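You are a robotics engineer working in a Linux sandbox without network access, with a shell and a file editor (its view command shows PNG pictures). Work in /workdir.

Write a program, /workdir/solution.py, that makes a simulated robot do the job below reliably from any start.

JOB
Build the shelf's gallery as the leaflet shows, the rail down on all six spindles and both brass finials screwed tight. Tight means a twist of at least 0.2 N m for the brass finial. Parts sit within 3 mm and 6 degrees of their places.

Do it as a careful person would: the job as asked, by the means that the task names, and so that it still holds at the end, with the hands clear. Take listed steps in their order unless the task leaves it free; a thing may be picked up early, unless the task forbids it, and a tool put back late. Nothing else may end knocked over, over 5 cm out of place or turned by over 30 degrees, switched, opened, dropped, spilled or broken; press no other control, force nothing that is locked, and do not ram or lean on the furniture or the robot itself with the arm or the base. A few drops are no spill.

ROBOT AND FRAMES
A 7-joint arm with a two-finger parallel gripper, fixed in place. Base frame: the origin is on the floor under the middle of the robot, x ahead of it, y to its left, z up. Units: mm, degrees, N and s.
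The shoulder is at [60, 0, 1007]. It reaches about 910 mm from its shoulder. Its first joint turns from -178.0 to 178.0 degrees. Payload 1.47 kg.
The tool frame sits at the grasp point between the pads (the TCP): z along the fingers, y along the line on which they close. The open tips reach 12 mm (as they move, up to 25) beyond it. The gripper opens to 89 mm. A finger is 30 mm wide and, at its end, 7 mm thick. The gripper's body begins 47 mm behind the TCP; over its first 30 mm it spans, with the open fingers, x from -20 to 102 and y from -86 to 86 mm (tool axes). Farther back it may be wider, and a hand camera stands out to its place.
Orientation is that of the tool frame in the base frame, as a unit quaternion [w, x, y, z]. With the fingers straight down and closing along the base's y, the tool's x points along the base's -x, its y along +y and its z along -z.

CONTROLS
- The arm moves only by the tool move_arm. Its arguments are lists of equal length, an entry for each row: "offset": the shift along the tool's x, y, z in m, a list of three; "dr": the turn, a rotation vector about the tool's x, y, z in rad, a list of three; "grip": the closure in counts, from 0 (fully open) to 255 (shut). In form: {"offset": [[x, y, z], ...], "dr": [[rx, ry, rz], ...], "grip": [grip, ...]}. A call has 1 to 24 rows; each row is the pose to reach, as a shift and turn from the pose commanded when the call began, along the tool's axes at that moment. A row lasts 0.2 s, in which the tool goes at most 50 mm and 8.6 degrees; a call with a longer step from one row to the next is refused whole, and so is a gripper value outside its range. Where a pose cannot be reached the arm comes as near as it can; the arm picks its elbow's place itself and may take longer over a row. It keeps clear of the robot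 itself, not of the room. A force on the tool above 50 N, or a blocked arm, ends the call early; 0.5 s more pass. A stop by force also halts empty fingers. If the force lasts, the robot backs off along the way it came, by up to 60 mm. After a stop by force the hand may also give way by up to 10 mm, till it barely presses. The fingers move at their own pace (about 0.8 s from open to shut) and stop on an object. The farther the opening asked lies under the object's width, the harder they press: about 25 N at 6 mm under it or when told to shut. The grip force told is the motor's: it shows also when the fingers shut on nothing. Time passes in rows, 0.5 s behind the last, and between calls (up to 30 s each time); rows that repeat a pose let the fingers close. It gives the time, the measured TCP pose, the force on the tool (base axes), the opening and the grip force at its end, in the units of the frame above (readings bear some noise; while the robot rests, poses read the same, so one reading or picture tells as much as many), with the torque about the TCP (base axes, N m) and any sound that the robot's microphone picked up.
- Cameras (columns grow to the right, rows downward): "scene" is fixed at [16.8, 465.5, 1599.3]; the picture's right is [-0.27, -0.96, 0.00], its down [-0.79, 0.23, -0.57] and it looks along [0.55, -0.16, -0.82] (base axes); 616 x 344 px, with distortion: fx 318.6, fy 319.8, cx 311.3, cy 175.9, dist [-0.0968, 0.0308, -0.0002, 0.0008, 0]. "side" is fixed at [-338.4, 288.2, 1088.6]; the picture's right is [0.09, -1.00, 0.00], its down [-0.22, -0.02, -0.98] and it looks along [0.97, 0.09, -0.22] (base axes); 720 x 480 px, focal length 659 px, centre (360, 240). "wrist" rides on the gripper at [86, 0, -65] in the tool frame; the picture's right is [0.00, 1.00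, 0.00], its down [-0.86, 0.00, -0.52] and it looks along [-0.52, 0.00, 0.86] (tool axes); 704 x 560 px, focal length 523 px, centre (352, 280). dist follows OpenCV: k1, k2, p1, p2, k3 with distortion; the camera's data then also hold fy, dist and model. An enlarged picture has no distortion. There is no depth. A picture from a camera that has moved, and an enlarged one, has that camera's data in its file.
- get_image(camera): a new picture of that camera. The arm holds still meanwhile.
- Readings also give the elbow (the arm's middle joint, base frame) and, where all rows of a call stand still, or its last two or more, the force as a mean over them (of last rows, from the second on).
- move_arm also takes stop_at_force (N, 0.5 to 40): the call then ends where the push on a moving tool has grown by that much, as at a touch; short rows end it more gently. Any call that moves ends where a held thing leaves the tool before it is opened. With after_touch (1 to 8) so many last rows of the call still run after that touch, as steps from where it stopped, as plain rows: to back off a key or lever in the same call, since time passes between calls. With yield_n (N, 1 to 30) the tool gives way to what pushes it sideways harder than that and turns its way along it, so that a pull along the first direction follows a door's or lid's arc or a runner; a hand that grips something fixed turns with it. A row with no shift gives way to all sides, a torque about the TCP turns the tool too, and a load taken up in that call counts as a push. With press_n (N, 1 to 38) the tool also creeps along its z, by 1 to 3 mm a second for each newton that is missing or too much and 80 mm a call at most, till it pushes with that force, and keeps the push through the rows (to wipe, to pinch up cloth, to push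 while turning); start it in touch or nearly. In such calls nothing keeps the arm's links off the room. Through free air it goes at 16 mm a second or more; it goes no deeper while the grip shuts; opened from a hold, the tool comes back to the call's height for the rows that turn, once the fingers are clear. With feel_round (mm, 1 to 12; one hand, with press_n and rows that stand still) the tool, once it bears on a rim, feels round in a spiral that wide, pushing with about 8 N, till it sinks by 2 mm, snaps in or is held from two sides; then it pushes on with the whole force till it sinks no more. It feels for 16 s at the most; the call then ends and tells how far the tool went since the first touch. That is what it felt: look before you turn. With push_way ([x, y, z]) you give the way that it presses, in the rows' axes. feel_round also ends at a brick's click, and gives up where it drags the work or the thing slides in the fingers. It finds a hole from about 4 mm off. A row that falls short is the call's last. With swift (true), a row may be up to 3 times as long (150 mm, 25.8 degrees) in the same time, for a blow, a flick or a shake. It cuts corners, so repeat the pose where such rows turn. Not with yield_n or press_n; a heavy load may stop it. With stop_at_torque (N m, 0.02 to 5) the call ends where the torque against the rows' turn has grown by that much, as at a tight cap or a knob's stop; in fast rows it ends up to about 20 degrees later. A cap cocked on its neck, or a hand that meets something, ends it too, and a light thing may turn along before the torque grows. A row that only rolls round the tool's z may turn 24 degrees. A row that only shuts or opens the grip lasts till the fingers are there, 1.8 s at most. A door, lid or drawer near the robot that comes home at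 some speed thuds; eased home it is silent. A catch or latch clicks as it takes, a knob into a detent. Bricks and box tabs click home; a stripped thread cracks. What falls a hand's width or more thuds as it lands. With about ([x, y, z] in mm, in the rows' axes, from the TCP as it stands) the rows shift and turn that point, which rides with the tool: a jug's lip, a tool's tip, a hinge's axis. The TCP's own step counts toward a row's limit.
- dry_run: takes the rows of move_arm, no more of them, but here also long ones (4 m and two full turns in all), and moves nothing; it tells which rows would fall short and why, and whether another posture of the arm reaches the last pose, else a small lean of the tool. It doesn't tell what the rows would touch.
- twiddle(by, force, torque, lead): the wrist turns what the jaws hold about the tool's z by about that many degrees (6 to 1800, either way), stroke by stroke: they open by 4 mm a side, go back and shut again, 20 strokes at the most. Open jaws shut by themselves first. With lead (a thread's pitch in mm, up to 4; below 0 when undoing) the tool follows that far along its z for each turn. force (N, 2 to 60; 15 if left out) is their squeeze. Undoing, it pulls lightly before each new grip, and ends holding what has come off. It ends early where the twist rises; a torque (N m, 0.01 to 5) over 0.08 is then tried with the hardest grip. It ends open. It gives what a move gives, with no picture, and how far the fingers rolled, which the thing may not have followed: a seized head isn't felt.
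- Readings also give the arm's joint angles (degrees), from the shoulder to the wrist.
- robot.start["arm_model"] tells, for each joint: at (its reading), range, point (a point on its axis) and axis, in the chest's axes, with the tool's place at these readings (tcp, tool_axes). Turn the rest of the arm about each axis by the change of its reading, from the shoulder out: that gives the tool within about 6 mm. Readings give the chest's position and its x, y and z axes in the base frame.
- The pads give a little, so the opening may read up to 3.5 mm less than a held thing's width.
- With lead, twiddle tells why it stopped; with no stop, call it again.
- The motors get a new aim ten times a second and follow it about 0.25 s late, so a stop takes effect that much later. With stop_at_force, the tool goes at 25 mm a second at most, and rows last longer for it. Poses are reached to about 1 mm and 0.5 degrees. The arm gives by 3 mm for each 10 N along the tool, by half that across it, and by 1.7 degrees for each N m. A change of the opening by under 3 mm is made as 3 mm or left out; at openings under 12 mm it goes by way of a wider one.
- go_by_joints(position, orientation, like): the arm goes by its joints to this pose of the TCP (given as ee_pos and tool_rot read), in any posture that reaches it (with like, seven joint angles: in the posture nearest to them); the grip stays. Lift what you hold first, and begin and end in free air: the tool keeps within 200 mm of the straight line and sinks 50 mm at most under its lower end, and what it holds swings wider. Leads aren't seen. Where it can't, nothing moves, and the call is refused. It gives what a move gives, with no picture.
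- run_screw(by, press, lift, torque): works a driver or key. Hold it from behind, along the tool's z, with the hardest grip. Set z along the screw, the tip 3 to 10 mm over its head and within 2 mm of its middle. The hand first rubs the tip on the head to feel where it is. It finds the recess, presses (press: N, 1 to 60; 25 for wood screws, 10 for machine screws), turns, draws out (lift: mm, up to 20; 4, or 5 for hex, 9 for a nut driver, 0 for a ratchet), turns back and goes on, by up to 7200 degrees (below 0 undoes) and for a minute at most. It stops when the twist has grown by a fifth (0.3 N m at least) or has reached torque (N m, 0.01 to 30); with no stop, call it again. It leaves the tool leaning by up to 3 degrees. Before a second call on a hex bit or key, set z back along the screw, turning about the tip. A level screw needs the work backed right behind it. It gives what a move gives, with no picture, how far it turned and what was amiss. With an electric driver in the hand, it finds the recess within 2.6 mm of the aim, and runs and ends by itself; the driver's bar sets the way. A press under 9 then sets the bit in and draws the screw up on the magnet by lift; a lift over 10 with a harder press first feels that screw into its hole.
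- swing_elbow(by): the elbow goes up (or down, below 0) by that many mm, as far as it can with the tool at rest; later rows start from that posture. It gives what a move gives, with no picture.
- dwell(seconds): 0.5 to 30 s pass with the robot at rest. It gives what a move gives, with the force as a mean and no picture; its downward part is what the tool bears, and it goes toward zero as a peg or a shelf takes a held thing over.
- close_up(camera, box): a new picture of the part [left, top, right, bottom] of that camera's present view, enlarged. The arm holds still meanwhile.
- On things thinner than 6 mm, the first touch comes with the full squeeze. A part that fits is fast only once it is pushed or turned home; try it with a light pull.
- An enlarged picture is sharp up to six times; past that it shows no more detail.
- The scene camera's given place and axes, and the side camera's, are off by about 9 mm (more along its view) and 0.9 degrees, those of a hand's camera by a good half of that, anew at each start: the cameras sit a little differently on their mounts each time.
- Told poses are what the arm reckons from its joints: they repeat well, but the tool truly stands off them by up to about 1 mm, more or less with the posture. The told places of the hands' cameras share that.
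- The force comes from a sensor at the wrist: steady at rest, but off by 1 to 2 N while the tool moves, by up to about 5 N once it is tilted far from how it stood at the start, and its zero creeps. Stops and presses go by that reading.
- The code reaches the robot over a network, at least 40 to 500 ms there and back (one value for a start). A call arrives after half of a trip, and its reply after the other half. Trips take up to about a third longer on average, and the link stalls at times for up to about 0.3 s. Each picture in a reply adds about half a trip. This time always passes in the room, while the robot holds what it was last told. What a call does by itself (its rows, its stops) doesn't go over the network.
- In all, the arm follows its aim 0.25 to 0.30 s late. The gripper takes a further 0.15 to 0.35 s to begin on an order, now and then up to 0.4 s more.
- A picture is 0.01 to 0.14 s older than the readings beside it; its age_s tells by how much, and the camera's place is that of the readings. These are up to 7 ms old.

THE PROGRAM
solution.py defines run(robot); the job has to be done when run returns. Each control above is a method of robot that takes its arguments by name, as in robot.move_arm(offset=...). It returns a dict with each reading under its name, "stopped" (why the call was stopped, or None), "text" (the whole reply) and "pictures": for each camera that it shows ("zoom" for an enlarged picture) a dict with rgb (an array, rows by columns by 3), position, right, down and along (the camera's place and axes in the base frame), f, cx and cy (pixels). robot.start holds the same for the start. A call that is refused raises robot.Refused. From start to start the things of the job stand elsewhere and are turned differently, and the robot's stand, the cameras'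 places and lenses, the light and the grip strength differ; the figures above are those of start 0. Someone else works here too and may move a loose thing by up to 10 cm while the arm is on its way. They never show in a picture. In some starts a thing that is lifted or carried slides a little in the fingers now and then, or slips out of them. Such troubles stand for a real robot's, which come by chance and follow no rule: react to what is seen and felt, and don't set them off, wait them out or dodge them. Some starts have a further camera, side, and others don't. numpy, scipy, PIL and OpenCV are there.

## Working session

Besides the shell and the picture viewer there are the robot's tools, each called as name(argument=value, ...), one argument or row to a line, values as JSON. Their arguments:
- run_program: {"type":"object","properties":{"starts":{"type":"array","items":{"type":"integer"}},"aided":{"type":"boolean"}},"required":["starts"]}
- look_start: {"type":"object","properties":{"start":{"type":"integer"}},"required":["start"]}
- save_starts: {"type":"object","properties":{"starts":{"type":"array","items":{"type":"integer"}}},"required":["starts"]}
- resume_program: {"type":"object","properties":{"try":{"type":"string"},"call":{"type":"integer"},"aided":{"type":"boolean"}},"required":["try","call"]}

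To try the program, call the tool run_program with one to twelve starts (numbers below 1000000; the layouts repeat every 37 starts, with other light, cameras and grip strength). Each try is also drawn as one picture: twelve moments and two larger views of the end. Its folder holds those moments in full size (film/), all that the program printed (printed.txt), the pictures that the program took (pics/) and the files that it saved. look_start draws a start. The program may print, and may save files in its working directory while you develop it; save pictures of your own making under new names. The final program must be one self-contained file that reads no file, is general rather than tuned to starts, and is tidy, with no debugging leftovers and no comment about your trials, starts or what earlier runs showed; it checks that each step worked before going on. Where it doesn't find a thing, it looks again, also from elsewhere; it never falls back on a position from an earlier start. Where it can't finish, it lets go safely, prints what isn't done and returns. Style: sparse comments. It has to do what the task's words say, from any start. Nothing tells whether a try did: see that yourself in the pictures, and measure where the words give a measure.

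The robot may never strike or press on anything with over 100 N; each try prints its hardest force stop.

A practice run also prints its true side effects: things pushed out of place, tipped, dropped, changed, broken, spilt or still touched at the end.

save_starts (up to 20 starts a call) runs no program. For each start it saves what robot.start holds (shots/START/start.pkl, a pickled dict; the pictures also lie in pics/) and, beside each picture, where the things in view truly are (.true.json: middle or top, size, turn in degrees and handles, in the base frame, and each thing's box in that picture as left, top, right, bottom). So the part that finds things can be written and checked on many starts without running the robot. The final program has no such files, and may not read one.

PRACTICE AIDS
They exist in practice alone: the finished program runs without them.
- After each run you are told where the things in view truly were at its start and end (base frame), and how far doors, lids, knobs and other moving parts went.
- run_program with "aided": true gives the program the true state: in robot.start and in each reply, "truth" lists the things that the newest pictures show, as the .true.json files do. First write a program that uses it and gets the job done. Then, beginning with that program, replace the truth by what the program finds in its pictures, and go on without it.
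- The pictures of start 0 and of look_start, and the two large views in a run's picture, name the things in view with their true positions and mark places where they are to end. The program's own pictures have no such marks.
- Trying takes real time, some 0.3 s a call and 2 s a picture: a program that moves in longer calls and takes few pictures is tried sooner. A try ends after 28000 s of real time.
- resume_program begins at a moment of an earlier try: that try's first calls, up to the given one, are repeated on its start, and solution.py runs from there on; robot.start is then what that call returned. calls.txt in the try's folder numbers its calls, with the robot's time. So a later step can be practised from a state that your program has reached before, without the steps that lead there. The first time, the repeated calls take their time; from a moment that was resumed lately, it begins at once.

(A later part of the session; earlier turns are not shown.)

View /workdir/v/sc0.png

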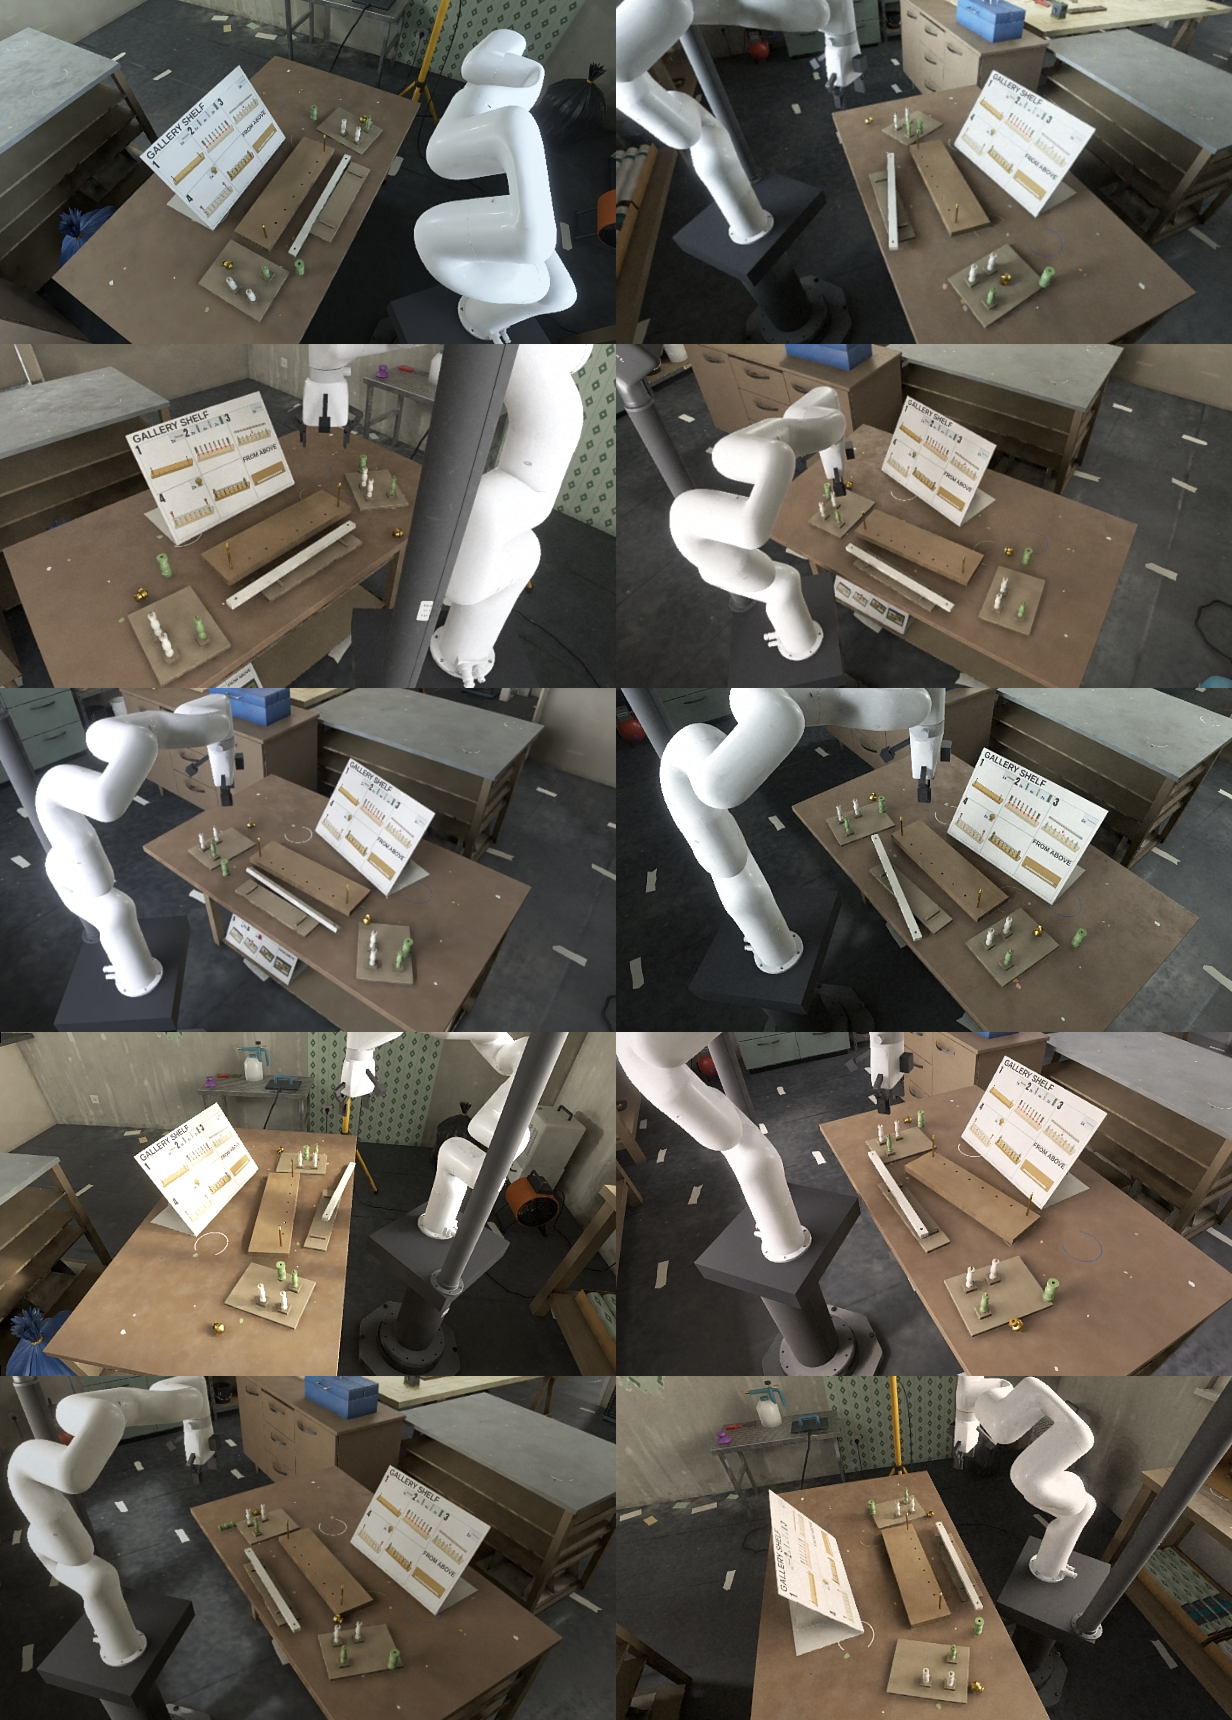

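```bash
cd /workdir; cat > tr.py <<'E'
import json,glob
def truth(s):
    out=[]
    for c in ['scene','side','wrist']:
        try: t=json.load(open(f'shots/{s}/pics/000_{c}.true.json'))['things']
        except: continue
        for x in t:
            if not any(y['name']==x['name'] and y['centre']==x['centre'] for y in out): out.append(x)
    return out
E
python3 -c "
from tr import *
import math
for s in range(40):
    t=truth(s)
    o=f'{s}: '
    for n,k in [('pine','B'),('gallery rail','R'),('gallery post','P'),('brass','F')]:
        for x in t:
            if x['name'].startswith(n): o+=f\"{k}({x['centre'][0]:.0f},{x['centre'][1]:.0f},{x['centre'][2]:.0f} y{x['yaw']:.0f} t{x['tilt']}) \"
    sp=[x for x in t if 'spindle' in x['name'] and 'board' not in x['name']]
    o+=str([x['tilt'] for x in sp if x['tilt']])+str(len(sp))+' maxr %.0f'%max(math.hypot(x['centre'][0]-60,x['centre'][1]) for x in t if 'leaf' not in x['name'])
    print(o)
print(set(x['name'] for s in range(40) for x in truth(s)))
"
cat > solution.py <<'E'
def run(robot):
    r=robot.close_up(camera='side',box=[90,130,400,350])
    r=robot.close_up(camera='side',box=[100,150,240,250])
    r=robot.close_up(camera='side',box=[190,145,310,235])
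    r=robot.close_up(camera='side',box=[260,140,380,230])
    r=robot.close_up(camera='side',box=[120,230,250,330])
    r=robot.close_up(camera='side',box=[210,225,330,315])
    r=robot.close_up(camera='side',box=[280,215,400,305])
    r=robot.close_up(camera='side',box=[90,325,310,440])
    print(r['text'])
E
```

```text
0: B(580,386,791 y-45 t0) R(506,295,746 y-43 t0) P(310,421,768 y59 t0) P(872,215,768 y-155 t0) F(374,607,761 y-121 t92) F(792,47,761 y118 t92) []6 maxr 840
1: B(519,396,791 y-49 t0) R(394,263,763 y-62 t0) P(332,621,777 y-155 t0) P(879,146,777 y20 t0) F(107,610,752 y173 t92) F(785,113,761 y83 t92) []6 maxr 832
2: B(404,399,791 y-44 t0) R(285,346,763 y137 t0) P(243,662,768 y-75 t0) P(727,168,777 y115 t0) F(163,693,752 y62 t92) F(412,87,752 y35 t92) []6 maxr 701
3: B(451,250,791 y-44 t0) R(361,136,763 y-49 t0) P(188,565,768 y41 t0) P(770,106,768 y129 t0) F(266,598,752 y59 t77) F(730,149,752 y99 t77) []6 maxr 718
4: B(549,353,791 y-43 t0) R(485,257,751 y132 t26) P(276,397,768 y49 t0) P(792,2,777 y-111 t0) F(355,660,752 y22 t77) F(706,127,761 y-120 t92) []6 maxr 732
5: B(470,345,791 y-46 t0) R(325,254,761 y-62 t3) P(227,583,777 y-143 t0) P(839,113,768 y97 t0) F(177,653,754 y137 t144) F(734,127,761 y-118 t92) []6 maxr 787
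6: B(438,384,791 y-40 t0) R(394,137,760 y-55 t4) P(182,531,777 y-64 t0) P(653,106,777 y121 t0) F(141,738,752 y-71 t76) F(775,157,752 y109 t77) []6 maxr 742
7: B(463,323,791 y150 t0) R(262,259,763 y133 t0) P(216,647,768 y-44 t0) P(714,25,777 y21 t0) F(163,653,752 y-58 t76) F(656,-63,754 y-57 t143) []6 maxr 666
8: B(519,454,791 y-48 t0) R(384,319,763 y-49 t0) P(117,598,751 y135 t90) P(787,123,777 y-163 t0) F(196,709,752 y-134 t77) F(615,246,752 y-105 t92) []6 maxr 737
9: B(456,241,791 y-43 t0) R(340,144,763 y-44 t0) P(174,341,768 y123 t0) P(747,68,777 y114 t0) F(110,492,752 y-180 t77) F(541,-38,752 y44 t77) []6 maxr 690
10: B(409,408,791 y-37 t0) R(170,348,751 y129 t27) P(49,583,768 y-144 t0) P(590,18,768 y-161 t0) F(211,617,761 y-98 t92) F(530,39,752 y23 t77) []6 maxr 704
11: B(477,398,791 y137 t0) R(253,365,763 y130 t5) P(268,662,777 y121 t0) P(771,129,777 y133 t0) F(105,546,752 y-150 t77) F(740,306,752 y-60 t92) []6 maxr 746
12: B(530,322,791 y-46 t0) R(378,150,751 y136 t90) P(217,615,751 y-135 t90) P(592,51,768 y154 t0) F(357,604,752 y-7 t77) F(856,45,752 y-58 t75) []6 maxr 797
13: B(414,420,791 y-46 t0) R(320,314,763 y-45 t0) P(240,701,768 y-79 t0) P(542,175,768 y-91 t0) F(278,754,752 y-37 t77) F(679,84,752 y0 t75) []6 maxr 785
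14: B(562,361,791 y-42 t0) R(440,239,761 y120 t3) P(208,523,777 y-152 t0) P(830,161,768 y-178 t0) F(321,669,752 y29 t77) F(809,14,761 y-178 t92) []6 maxr 787
15: B(503,304,791 y-39 t0) R(416,179,763 y-40 t0) P(301,490,777 y-148 t0) P(764,196,768 y-162 t0) F(310,633,752 y127 t77) F(720,-7,761 y-89 t92) []6 maxr 731
16: B(442,378,791 y-42 t0) R(284,311,763 y129 t0) P(156,675,768 y12 t0) P(733,85,777 y-66 t0) F(214,594,761 y-41 t92) F(585,-10,752 y165 t77) []6 maxr 682
17: B(537,465,791 y-53 t0) R(390,321,763 y-50 t0) P(194,716,768 y86 t0) P(652,119,777 y-141 t0) F(233,749,752 y-61 t77) F(836,176,761 y-160 t92) []6 maxr 796
18: B(552,387,791 y-47 t0) R(489,285,763 y-49 t0) P(361,681,777 y133 t0) P(791,255,777 y-117 t0) F(207,511,752 y179 t77) F(663,57,752 y179 t75) []6 maxr 774
19: B(442,373,791 y-44 t0) R(399,261,746 y-50 t0) P(154,592,777 y115 t0) P(677,150,777 y-47 t0) F(216,521,754 y-35 t143) F(766,188,752 y-67 t77) []6 maxr 731
20: B(474,458,791 y-40 t0) R(354,341,760 y-59 t3) P(257,690,777 y25 t0) P(668,135,777 y14 t0) F(205,634,761 y173 t92) F(529,36,752 y24 t74) []6 maxr 719
21: B(490,364,791 y-46 t0) R(437,156,763 y137 t0) P(85,484,768 y-170 t0) P(823,92,768 y70 t0) F(335,597,754 y-23 t144) F(746,-14,752 y150 t92) []6 maxr 769
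22: B(454,382,791 y-46 t0) R(325,283,763 y-44 t0) P(202,629,777 y-165 t0) P(704,233,768 y22 t0) F(188,530,761 y136 t92) F(773,174,752 y22 t77) []6 maxr 734
23: B(486,403,791 y-45 t0) R(325,314,762 y-30 t30) P(355,609,768 y-137 t0) P(593,42,751 y-42 t90) F(291,712,752 y167 t77) F(757,274,752 y-94 t77) []6 maxr 749
24: B(567,372,791 y-45 t0) R(485,254,763 y139 t0) P(190,565,768 y142 t0) P(806,111,777 y-63 t0) F(341,623,761 y-152 t92) F(888,86,752 y159 t77) []6 maxr 832
25: B(405,341,791 y-45 t0) R(281,220,763 y-37 t0) P(237,642,751 y-48 t90) P(661,216,768 y-39 t0) F(13,538,752 y147 t77) F(629,78,761 y-169 t92) []6 maxr 666
26: B(500,362,791 y-45 t0) R(344,211,761 y119 t4) P(152,439,768 y-162 t0) P(838,106,768 y95 t0) F(283,507,752 y-15 t77) F(565,28,752 y151 t92) []6 maxr 785
27: B(461,324,791 y-49 t0) R(277,321,761 y-43 t4) P(303,629,777 y-80 t0) P(607,-34,768 y76 t0) F(64,495,752 y-125 t75) F(540,54,752 y76 t77) []6 maxr 730
28: B(444,427,791 y-39 t0) R(342,297,763 y-49 t0) P(270,717,777 y-170 t0) P(751,260,777 y-149 t0) F(92,557,752 y159 t75) F(525,109,752 y-162 t77) []6 maxr 747
29: B(468,321,791 y-43 t0) R(378,134,746 y-47 t180) P(228,512,777 y52 t0) P(749,193,768 y-134 t0) F(222,643,752 y163 t77) F(638,-53,752 y-104 t74) []6 maxr 716
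30: B(415,435,791 y-37 t0) R(276,309,763 y-41 t0) P(-5,548,768 y-45 t0) P(756,178,768 y23 t0) F(62,674,754 y122 t144) F(606,64,761 y74 t92) []6 maxr 718
31: B(594,398,791 y-47 t0) R(368,310,752 y-56 t35) P(200,507,768 y-133 t0) P(858,183,768 y141 t0) F(434,629,761 y-156 t92) F(778,76,761 y-135 t92) []6 maxr 819
32: B(445,284,791 y-44 t0) R(415,56,761 y-57 t4) P(230,658,768 y18 t0) P(613,-98,768 y95 t0) F(62,366,752 y22 t74) F(751,124,752 y95 t77) []6 maxr 702
33: B(535,313,791 y-59 t0) R(389,174,763 y-43 t0) P(403,553,768 y39 t0) P(770,130,768 y-27 t0) F(134,464,754 y-136 t143) F(631,-65,761 y-73 t92) []6 maxr 722
34: B(471,455,791 y-44 t0) R(413,255,761 y117 t3) P(163,745,768 y-146 t0) P(782,197,777 y-4 t0) F(290,651,761 y-93 t92) F(654,181,752 y-6 t77) []6 maxr 752
35: B(480,347,791 y-45 t0) R(399,203,763 y-38 t0) P(250,425,768 y86 t0) P(806,98,777 y15 t0) F(175,469,761 y-141 t92) F(711,149,761 y110 t92) []6 maxr 752
36: B(474,403,791 y-45 t0) R(369,208,746 y138 t180) P(268,641,777 y68 t0) P(779,132,768 y88 t0) F(156,541,761 y35 t92) F(775,195,761 y-21 t92) []6 maxr 741
37: B(580,386,791 y-45 t0) R(506,295,746 y-43 t0) P(310,421,768 y59 t0) P(872,215,768 y-155 t0) F(374,607,761 y-121 t92) F(792,47,761 y118 t92) []6 maxr 840
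38: B(519,396,791 y-49 t0) R(394,263,763 y-62 t0) P(332,621,777 y-155 t0) P(879,146,777 y20 t0) F(107,610,752 y173 t92) F(785,113,761 y83 t92) []6 maxr 832
39: B(404,399,791 y-44 t0) R(285,346,763 y137 t0) P(243,662,768 y-75 t0) P(727,168,777 y115 t0) F(163,693,752 y62 t92) F(412,87,752 y35 t92) []6 maxr 701
{'spindle board', 'gallery rail', 'white gallery spindle', 'green gallery spindle', 'baluster board', 'shelf leaflet', 'brass finial', 'pine shelf board', 'gallery post', 'rail board'}
```

run_program(
  starts=[0],
  aided=true,
)

```text
start 0: the program ran to its end; ended at 1 s after 8 calls; force stops 0; side effects: none; picture: runs/003_start0/film.png
truly, at the start (base frame, mm): pine shelf board middle [580.0, 386.0, 791.0], turned -45.0 degrees; white gallery spindle middle [268.0, 559.0, 787.0], turned -45.0 degrees; green gallery spindle middle [318.0, 509.0, 787.0], turned -45.0 degrees; white gallery spindle middle [311.0, 601.0, 787.0], turned -45.0 degrees; gallery post middle [310.0, 421.0, 768.0], turned 59.0 degrees; white gallery spindle middle [706.0, 105.0, 787.0], turned -55.0 degrees; green gallery spindle middle [746.0, 48.0, 787.0], turned -55.0 degrees; white gallery spindle middle [755.0, 139.0, 787.0], turned -55.0 degrees; gallery post middle [872.0, 215.0, 768.0], turned -155.0 degrees; gallery rail middle [506.0, 295.0, 746.0], turned -43.0 degrees; brass finial middle [374.0, 607.0, 761.0], turned -121.0 degrees; brass finial middle [792.0, 47.0, 761.0], turned 118.0 degrees; rail board middle [496.0, 235.0, 748.0], turned -45.0 degrees; baluster board middle [771.0, 108.0, 749.0], turned -55.0 degrees
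truly, at the end (base frame, mm): pine shelf board middle [580.0, 386.0, 791.0], turned -45.0 degrees; white gallery spindle middle [268.0, 559.0, 787.0], turned -45.0 degrees; green gallery spindle middle [318.0, 509.0, 787.0], turned -45.0 degrees; white gallery spindle middle [311.0, 601.0, 787.0], turned -45.0 degrees; gallery post middle [310.0, 421.0, 768.0], turned 59.0 degrees; white gallery spindle middle [706.0, 105.0, 787.0], turned -55.0 degrees; green gallery spindle middle [746.0, 48.0, 787.0], turned -55.0 degrees; white gallery spindle middle [755.0, 139.0, 787.0], turned -55.0 degrees; gallery post middle [872.0, 215.0, 768.0], turned -155.0 degrees; gallery rail middle [506.0, 295.0, 746.0], turned -43.0 degrees; brass finial middle [374.0, 607.0, 761.0], turned -121.0 degrees; brass finial middle [792.0, 47.0, 761.0], turned 118.0 degrees; rail board middle [496.0, 235.0, 748.0], turned -45.0 degrees; baluster board middle [771.0, 108.0, 749.0], turned -55.0 degrees
3.27 times; it has an f, cx and cy of its own
```

```bash
cd /workdir; ls -R runs/003_start0 | head -50; cat runs/003_start0/printed.txt; cat runs/003_start0/calls.txt;  cat runs/003_start0/pics/001*.json
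```

```text
runs/003_start0:
calls.txt
film
film.png
pics
printed.txt
solution.py

runs/003_start0/film:
00_0s.png
01_0s.png
02_0s.png
03_0s.png
04_0s.png
05_0s.png
06_1s.png
07_1s.png
08_1s.png
09_1s.png
10_1s.png
11_1s.png

runs/003_start0/pics:
000_scene.json
000_scene.png
000_side.json
000_side.png
000_wrist.json
000_wrist.png
001_zoom.json
001_zoom.png
002_zoom.json
002_zoom.png
003_zoom.json
003_zoom.png
004_zoom.json
004_zoom.png
005_zoom.json
005_zoom.png
006_zoom.json
006_zoom.png
007_zoom.json
007_zoom.png
008_zoom.json
008_zoom.png
3.27 times; it has an f, cx and cy of its own
1 0.1 s close_up
2 0.2 s close_up
3 0.4 s close_up
4 0.5 s close_up
5 0.7 s close_up
6 0.8 s close_up
7 1.0 s close_up
8 1.1 s close_up
{"position": [-338.4, 288.2, 1088.6], "right": [0.0942, -0.9956, 0.0], "down": [-0.2202, -0.0208, -0.9752], "along": [0.9709, 0.0919, -0.2211], "f": 1438.7, "cx": 610.9, "cy": 240.0, "age_s": 0.106}
```

View /workdir/runs/003_start0/film.png

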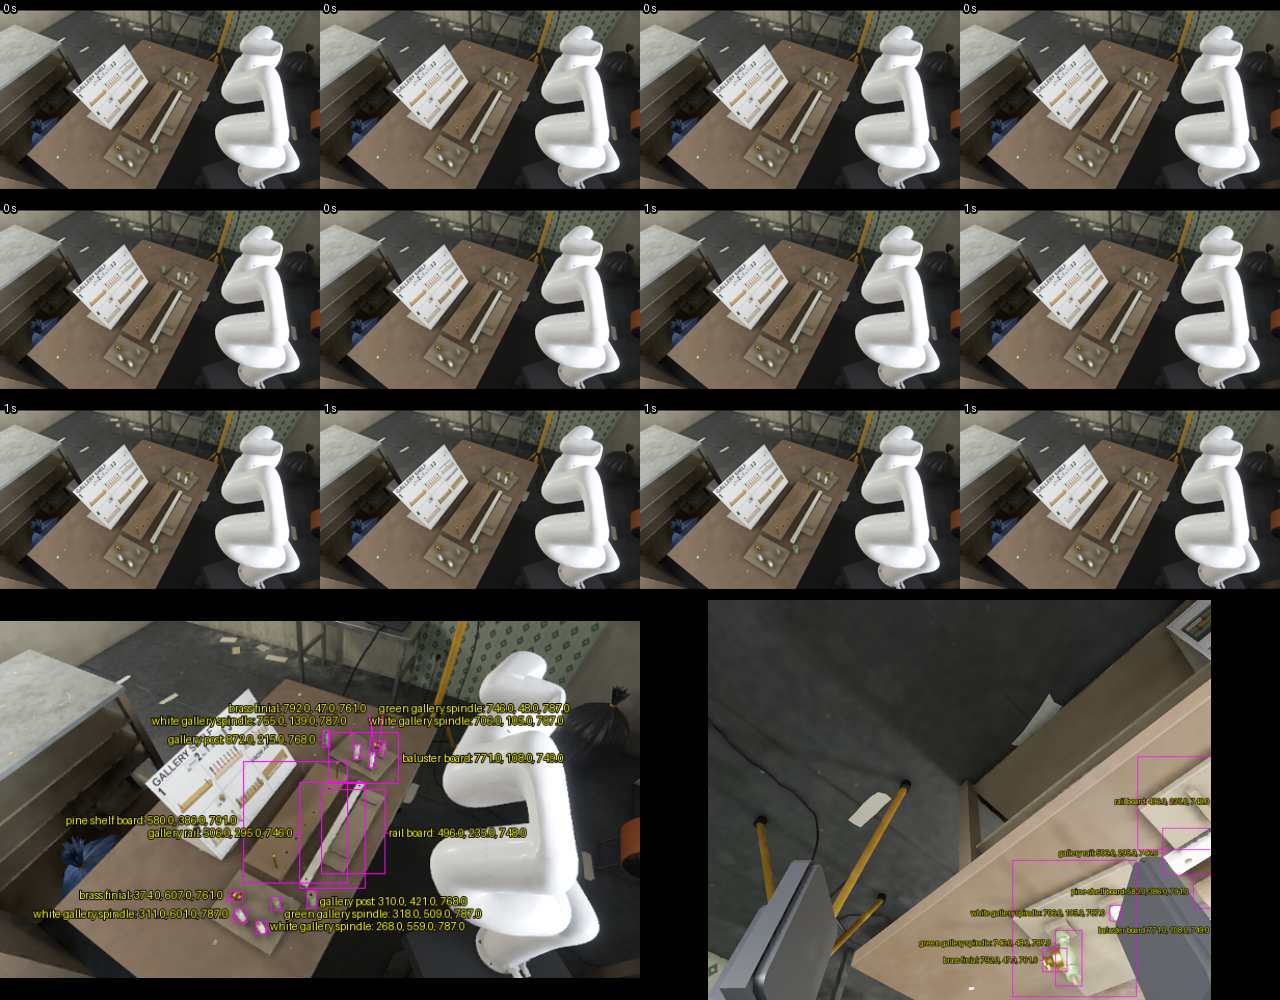

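```bash
cd /workdir; python3 -c "
import cv2,numpy as np
ims=[cv2.imread(f'runs/003_start0/pics/00{i}_zoom.png') for i in range(1,9)]
print([i.shape for i in ims])
g=np.vstack([np.hstack([cv2.resize(ims[r*2+c],(720,480)) for c in range(2)]) for r in range(4)])
cv2.imwrite('v/a.png',g)
"
```

```text
[(480, 720, 3), (480, 720, 3), (480, 720, 3), (480, 720, 3), (480, 720, 3), (480, 720, 3), (480, 720, 3), (480, 720, 3)]
```

View /workdir/v/a.png

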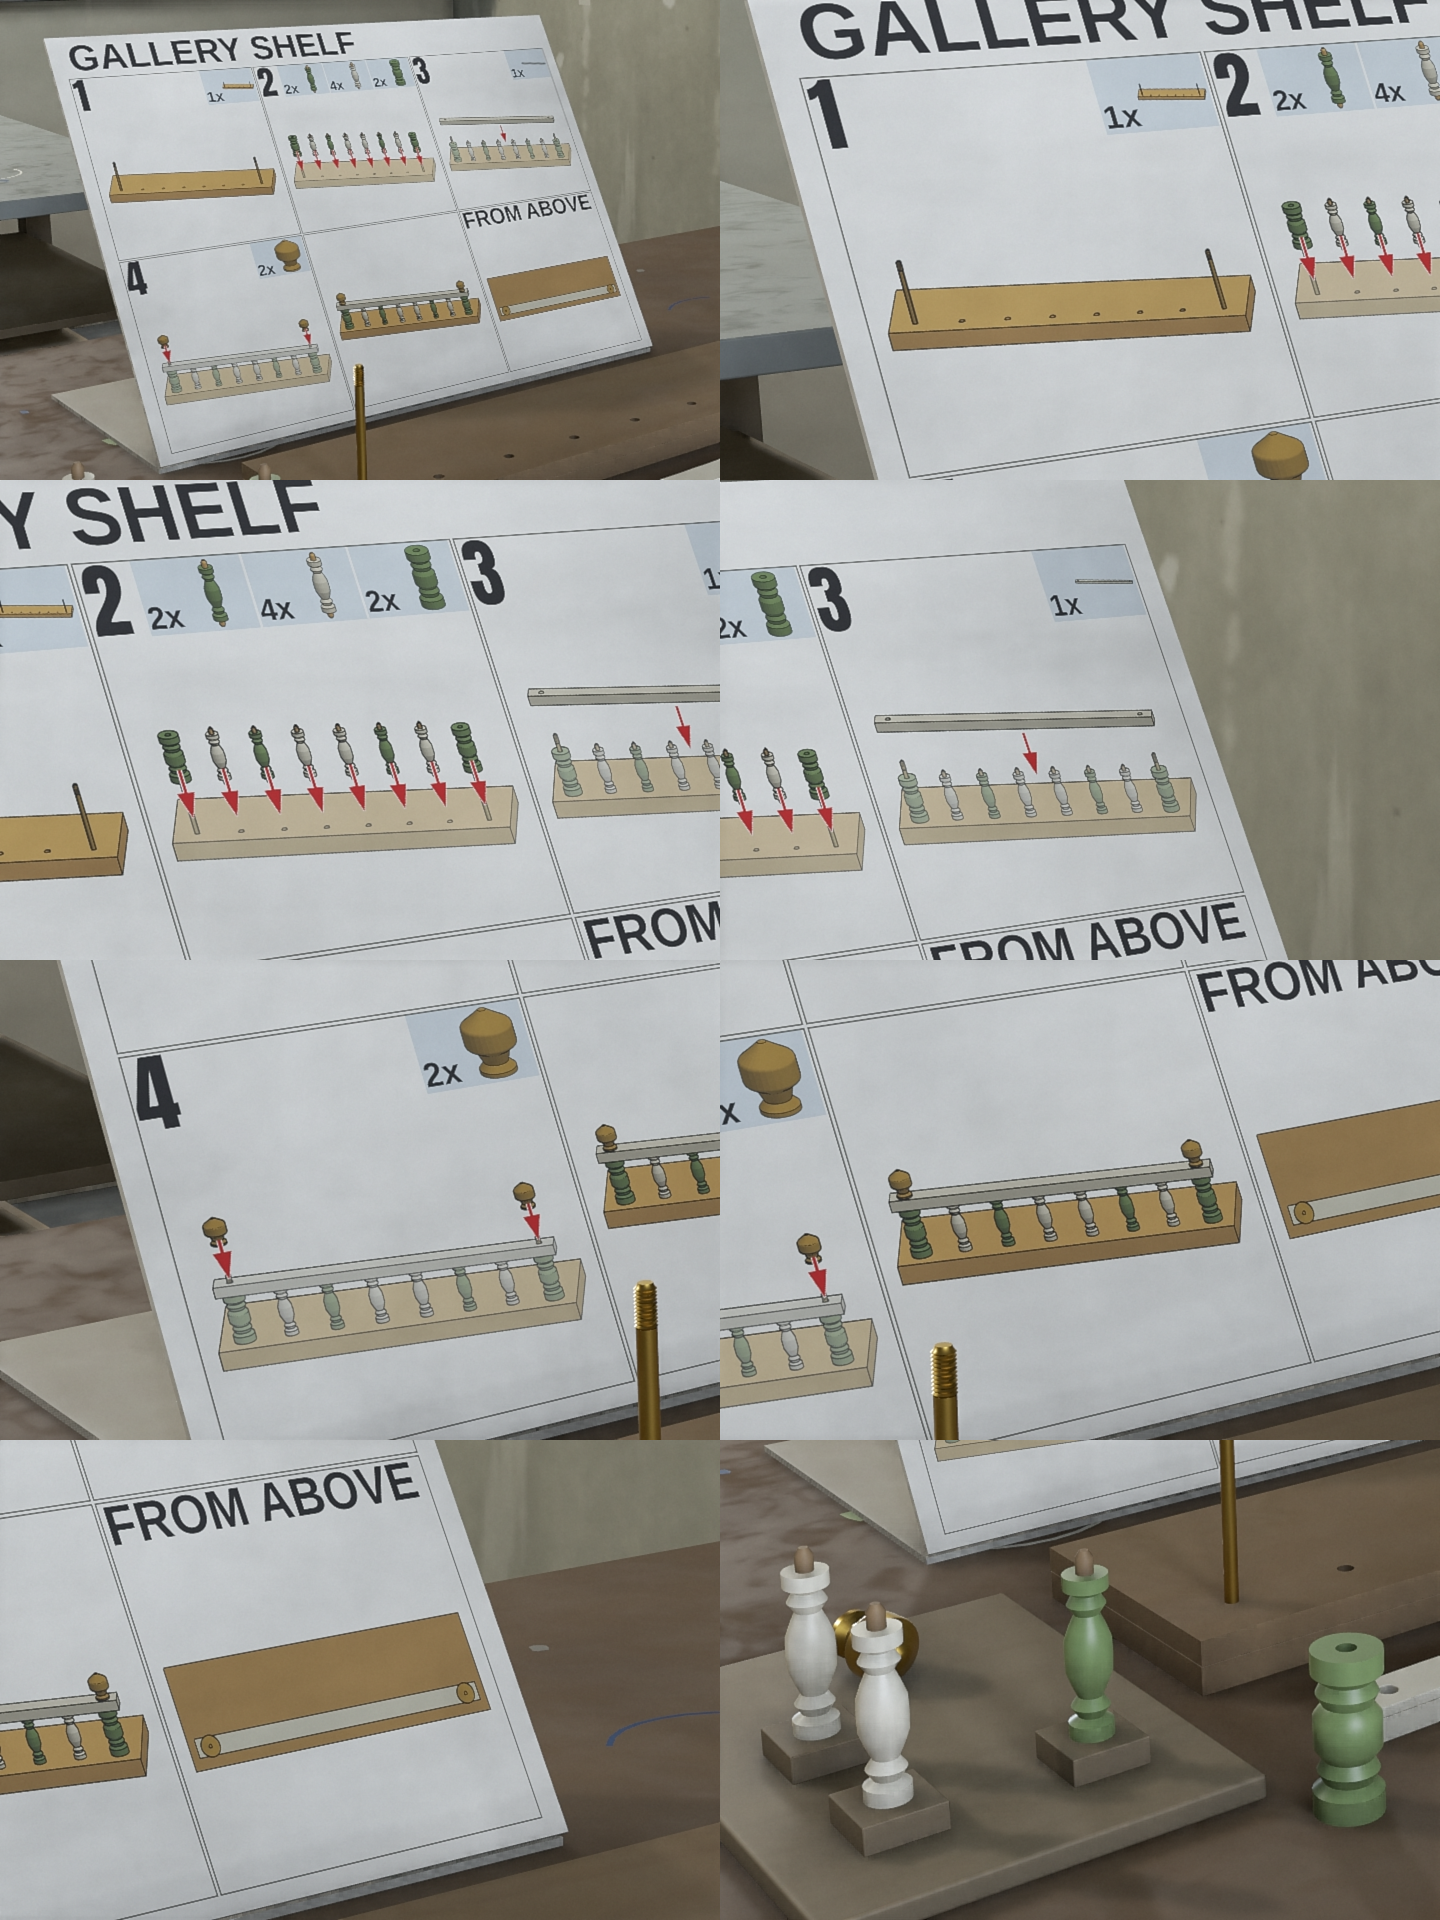

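```bash
cd /workdir; cat > solution.py <<'E'
import numpy as np,cv2
def run(robot):
    for cam in ['side','scene']:
        p=robot.start['pictures'].get(cam)
        if p is None: continue
        t=[x for x in robot.start['truth'] if 'pine' in x['name']][0]
        c=np.array(t['centre'])+[130,130,90]
        d=c-p['position']; z=d@p['along']
        u=p['cx']+p['f']*(d@p['right'])/z; v=p['cy']+p['f']*(d@p['down'])/z
        w=260*p['f']/z
        H,W=p['rgb'].shape[:2]
        r=robot.close_up(camera=cam,box=[int(max(0,u-w)),int(max(0,v-w*.66)),int(min(W,u+w)),int(min(H,v+w*.66))])
        break
E
python3 -c "
import pickle,json,numpy as np,cv2
ims=[pickle.load(open(f'shots/{s}/start.pkl','rb'))['pictures']['side']['rgb'] for s in range(1,13)]
g=np.vstack([np.hstack([cv2.resize(ims[r*3+c],(480,320)) for c in range(3)]) for r in range(4)])
cv2.imwrite(f'v/a.png',g[:,:,::-1])
"
```

```text
(no output)
```

run_program(
  starts=[1,2,3,5],
  aided=true,
)

```text
start 1: the program ran to its end; ended at 0 s after 1 calls; force stops 0; side effects: none; picture: runs/004_start1/film.png
truly, at the start (base frame, mm): pine shelf board middle [519.0, 396.0, 791.0], turned -49.0 degrees; white gallery spindle middle [237.0, 610.0, 787.0], turned -21.0 degrees; green gallery spindle middle [302.0, 585.0, 787.0], turned -21.0 degrees; white gallery spindle middle [258.0, 666.0, 787.0], turned -21.0 degrees; gallery post middle [332.0, 621.0, 777.0], turned -155.0 degrees; white gallery spindle middle [708.0, 82.0, 787.0], turned -35.0 degrees; green gallery spindle middle [766.0, 42.0, 787.0], turned -35.0 degrees; white gallery spindle middle [742.0, 131.0, 787.0], turned -35.0 degrees; gallery post middle [879.0, 146.0, 777.0], turned 20.0 degrees; gallery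 rail middle [394.0, 263.0, 763.0], turned -62.0 degrees; brass finial middle [107.0, 610.0, 752.0], turned 173.0 degrees; brass finial middle [785.0, 113.0, 761.0], turned 83.0 degrees; rail board middle [395.0, 245.0, 748.0], turned -48.0 degrees
truly, at the end (base frame, mm): pine shelf board middle [519.0, 396.0, 791.0], turned -49.0 degrees; white gallery spindle middle [237.0, 610.0, 787.0], turned -21.0 degrees; green gallery spindle middle [302.0, 585.0, 787.0], turned -21.0 degrees; white gallery spindle middle [258.0, 666.0, 787.0], turned -21.0 degrees; gallery post middle [332.0, 621.0, 777.0], turned -155.0 degrees; white gallery spindle middle [708.0, 82.0, 787.0], turned -35.0 degrees; green gallery spindle middle [766.0, 42.0, 787.0], turned -35.0 degrees; white gallery spindle middle [742.0, 131.0, 787.0], turned -35.0 degrees; gallery post middle [879.0, 146.0, 777.0], turned 20.0 degrees; gallery rail middle [394.0, 263.0, 763.0], turned -62.0 degrees; brass finial middle [107.0, 610.0, 752.0], turned 173.0 degrees; brass finial middle [785.0, 113.0, 761.0], turned 83.0 degrees; rail board middle [395.0, 245.0, 748.0], turned -48.0 degrees

start 2: the program ran to its end; ended at 0 s after 1 calls; force stops 0; side effects: none; picture: runs/004_start2/film.png
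truly, at the start (base frame, mm): pine shelf board middle [404.0, 399.0, 791.0], turned -44.0 degrees; white gallery spindle middle [14.0, 576.0, 787.0], turned -50.0 degrees; green gallery spindle middle [59.0, 522.0, 787.0], turned -50.0 degrees; white gallery spindle middle [60.0, 614.0, 787.0], turned -50.0 degrees; gallery post middle [243.0, 662.0, 768.0], turned -75.0 degrees; white gallery spindle middle [574.0, 155.0, 787.0], turned -77.0 degrees; green gallery spindle middle [589.0, 86.0, 787.0], turned -77.0 degrees; white gallery spindle middle [632.0, 168.0, 787.0], turned -77.0 degrees; gallery post middle [727.0, 168.0, 777.0], turned 115.0 degrees; gallery rail middle [285.0, 346.0, 763.0], turned 137.0 degrees; brass finial middle [163.0, 693.0, 752.0], turned 62.0 degrees; brass finial middle [412.0, 87.0, 752.0], turned 35.0 degrees; rail board middle [299.0, 317.0, 748.0], turned -46.0 degrees; baluster board middle [635.0, 133.0, 749.0], turned -77.0 degrees; shelf leaflet middle [564.0, 597.0, 873.0], turned -43.0 degrees
truly, at the end (base frame, mm): pine shelf board middle [404.0, 399.0, 791.0], turned -44.0 degrees; white gallery spindle middle [14.0, 576.0, 787.0], turned -50.0 degrees; green gallery spindle middle [59.0, 522.0, 787.0], turned -50.0 degrees; white gallery spindle middle [60.0, 614.0, 787.0], turned -50.0 degrees; gallery post middle [243.0, 662.0, 768.0], turned -75.0 degrees; white gallery spindle middle [574.0, 155.0, 787.0], turned -77.0 degrees; green gallery spindle middle [589.0, 86.0, 787.0], turned -77.0 degrees; white gallery spindle middle [632.0, 168.0, 787.0], turned -77.0 degrees; gallery post middle [727.0, 168.0, 777.0], turned 115.0 degrees; gallery rail middle [285.0, 346.0, 763.0], turned 137.0 degrees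; brass finial middle [163.0, 693.0, 752.0], turned 62.0 degrees; brass finial middle [412.0, 87.0, 752.0], turned 35.0 degrees; rail board middle [299.0, 317.0, 748.0], turned -46.0 degrees; baluster board middle [635.0, 133.0, 749.0], turned -77.0 degrees; shelf leaflet middle [564.0, 597.0, 873.0], turned -43.0 degrees

start 3: the program ran to its end; ended at 0 s after 1 calls; force stops 0; side effects: none; picture: runs/004_start3/film.png
truly, at the start (base frame, mm): pine shelf board middle [451.0, 250.0, 791.0], turned -44.0 degrees; white gallery spindle middle [162.0, 453.0, 787.0], turned -45.0 degrees; green gallery spindle middle [212.0, 403.0, 787.0], turned -45.0 degrees; white gallery spindle middle [205.0, 495.0, 787.0], turned -45.0 degrees; gallery post middle [188.0, 565.0, 768.0], turned 41.0 degrees; white gallery spindle middle [619.0, -39.0, 787.0], turned -37.0 degrees; green gallery spindle middle [674.0, -81.0, 787.0], turned -37.0 degrees; white gallery spindle middle [655.0, 9.0, 787.0], turned -37.0 degrees; gallery post middle [770.0, 106.0, 768.0], turned 129.0 degrees; gallery rail middle [361.0, 136.0, 763.0], turned -49.0 degrees; brass finial middle [266.0, 598.0, 752.0], turned 59.0 degrees; brass finial middle [730.0, 149.0, 752.0], turned 99.0 degrees; spindle board middle [226.0, 467.0, 749.0], turned -45.0 degrees; rail board middle [361.0, 136.0, 748.0], turned -49.0 degrees; shelf leaflet middle [588.0, 533.0, 873.0], turned -60.0 degrees
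truly, at the end (base frame, mm): pine shelf board middle [451.0, 250.0, 791.0], turned -44.0 degrees; white gallery spindle middle [162.0, 453.0, 787.0], turned -45.0 degrees; green gallery spindle middle [212.0, 403.0, 787.0], turned -45.0 degrees; white gallery spindle middle [205.0, 495.0, 787.0], turned -45.0 degrees; gallery post middle [188.0, 565.0, 768.0], turned 41.0 degrees; white gallery spindle middle [619.0, -39.0, 787.0], turned -37.0 degrees; green gallery spindle middle [674.0, -81.0, 787.0], turned -37.0 degrees; white gallery spindle middle [655.0, 9.0, 787.0], turned -37.0 degrees; gallery post middle [770.0, 106.0, 768.0], turned 129.0 degrees; gallery rail middle [361.0, 136.0, 763.0], turned -49.0 degrees; brass finial middle [266.0, 598.0, 752.0], turned 59.0 degrees; brass finial middle [730.0, 149.0, 752.0], turned 99.0 degrees; spindle board middle [226.0, 467.0, 749.0], turned -45.0 degrees; rail board middle [361.0, 136.0, 748.0], turned -49.0 degrees; shelf leaflet middle [588.0, 533.0, 873.0], turned -60.0 degrees

start 5: the program ran to its end; ended at 0 s after 1 calls; force stops 0; side effects: none; picture: runs/004_start5/film.png
truly, at the start (base frame, mm): pine shelf board middle [470.0, 345.0, 791.0], turned -46.0 degrees; white gallery spindle middle [95.0, 512.0, 787.0], turned -54.0 degrees; green gallery spindle middle [136.0, 456.0, 787.0], turned -54.0 degrees; white gallery spindle middle [143.0, 548.0, 787.0], turned -54.0 degrees; gallery post middle [227.0, 583.0, 777.0], turned -143.0 degrees; white gallery spindle middle [603.0, 82.0, 787.0], turned -50.0 degrees; green gallery spindle middle [648.0, 28.0, 787.0], turned -50.0 degrees; white gallery spindle middle [648.0, 121.0, 787.0], turned -50.0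 degrees; gallery post middle [839.0, 113.0, 768.0], turned 97.0 degrees; gallery rail middle [325.0, 254.0, 761.0], turned -62.0 degrees; brass finial middle [177.0, 653.0, 754.0], turned 137.0 degrees; brass finial middle [734.0, 127.0, 761.0], turned -118.0 degrees; rail board middle [372.0, 227.0, 748.0], turned -42.0 degrees; shelf leaflet middle [686.0, 442.0, 873.0], turned -40.0 degrees; spindle board middle [160.0, 516.0, 749.0], turned -54.0 degrees
truly, at the end (base frame, mm): pine shelf board middle [470.0, 345.0, 791.0], turned -46.0 degrees; white gallery spindle middle [95.0, 512.0, 787.0], turned -54.0 degrees; green gallery spindle middle [136.0, 456.0, 787.0], turned -54.0 degrees; white gallery spindle middle [143.0, 548.0, 787.0], turned -54.0 degrees; gallery post middle [227.0, 583.0, 777.0], turned -143.0 degrees; white gallery spindle middle [603.0, 82.0, 787.0], turned -50.0 degrees; green gallery spindle middle [648.0, 28.0, 787.0], turned -50.0 degrees; white gallery spindle middle [648.0, 121.0, 787.0], turned -50.0 degrees; gallery post middle [839.0, 113.0, 768.0], turned 97.0 degrees; gallery rail middle [325.0, 254.0, 761.0], turned -62.0 degrees; brass finial middle [177.0, 653.0, 754.0], turned 137.0 degrees; brass finial middle [734.0, 127.0, 761.0], turned -118.0 degrees; rail board middle [372.0, 227.0, 748.0], turned -42.0 degrees; shelf leaflet middle [686.0, 442.0, 873.0], turned -40.0 degrees; spindle board middle [160.0, 516.0, 749.0], turned -54.0 degrees
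```

View /workdir/v/a.png

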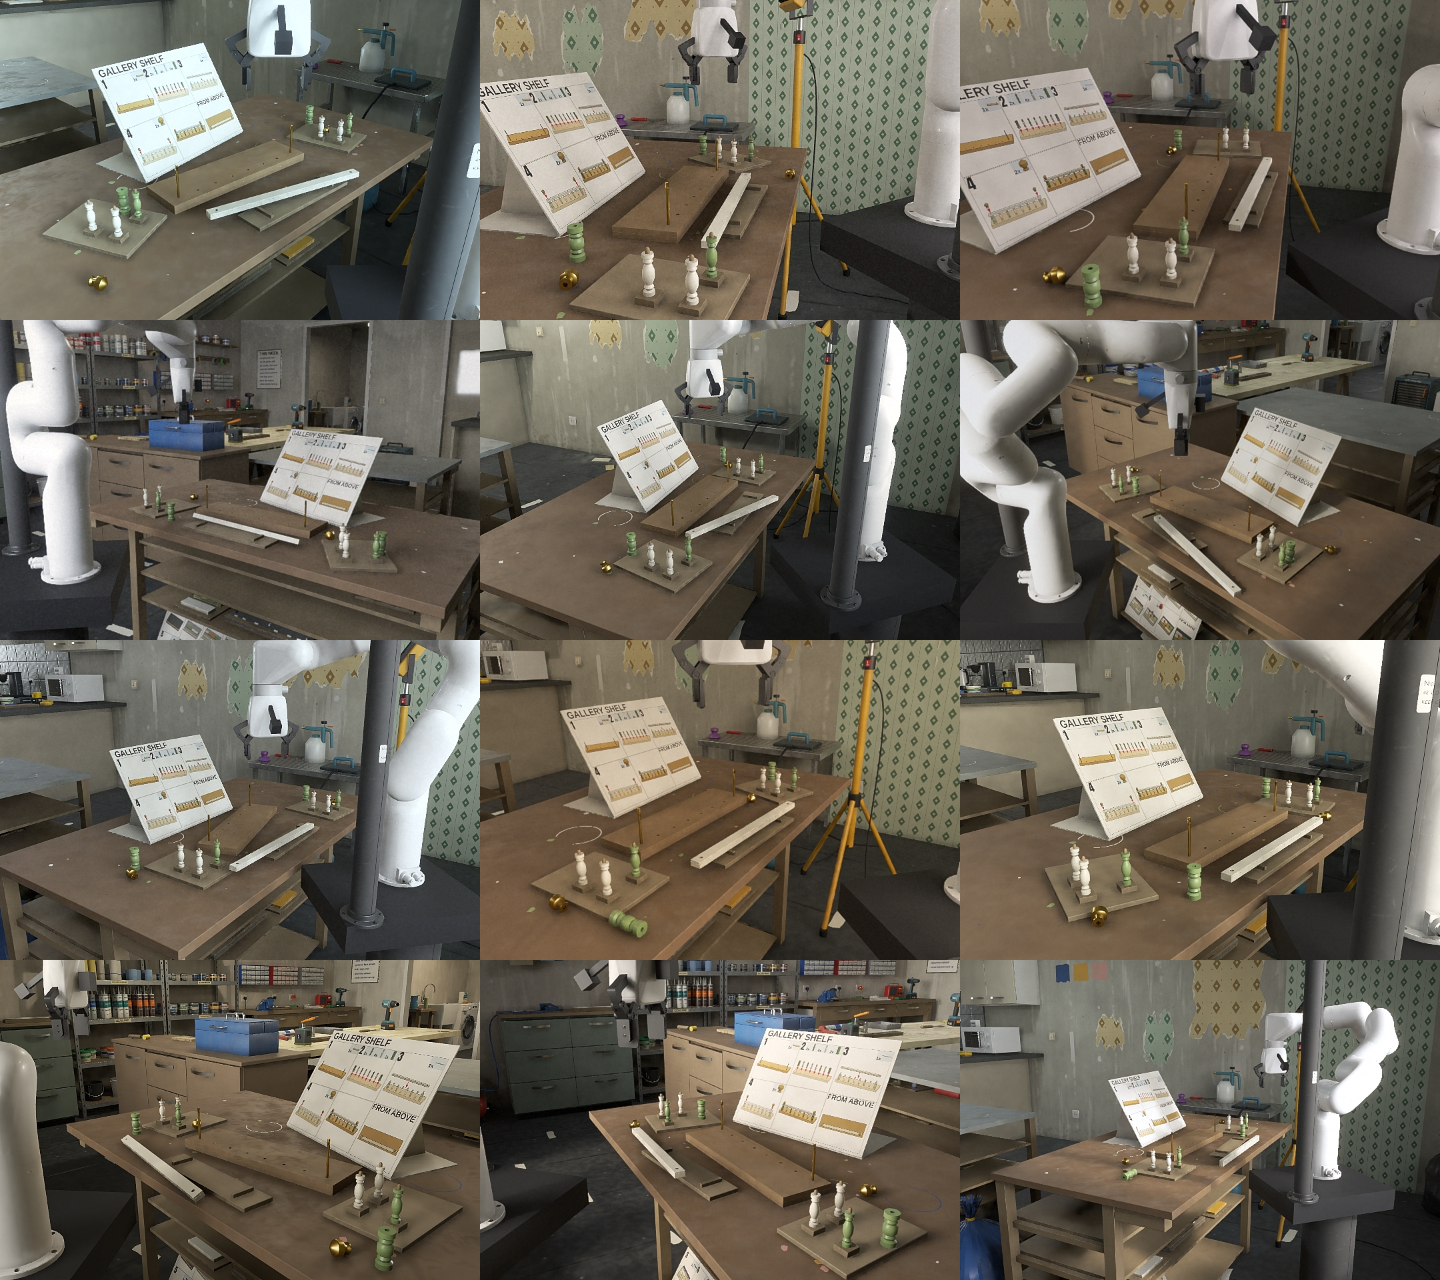

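```bash
cd /workdir; python3 -c "
import cv2,numpy as np
ims=[cv2.imread(f'runs/004_start{s}/pics/001_zoom.png') for s in [1,2,3,5]]
g=np.vstack([np.hstack([ims[r*2+c][:400] for c in range(2)]) for r in range(2)])
cv2.imwrite('v/a.png',g)
"
```

```text
(no output)
```

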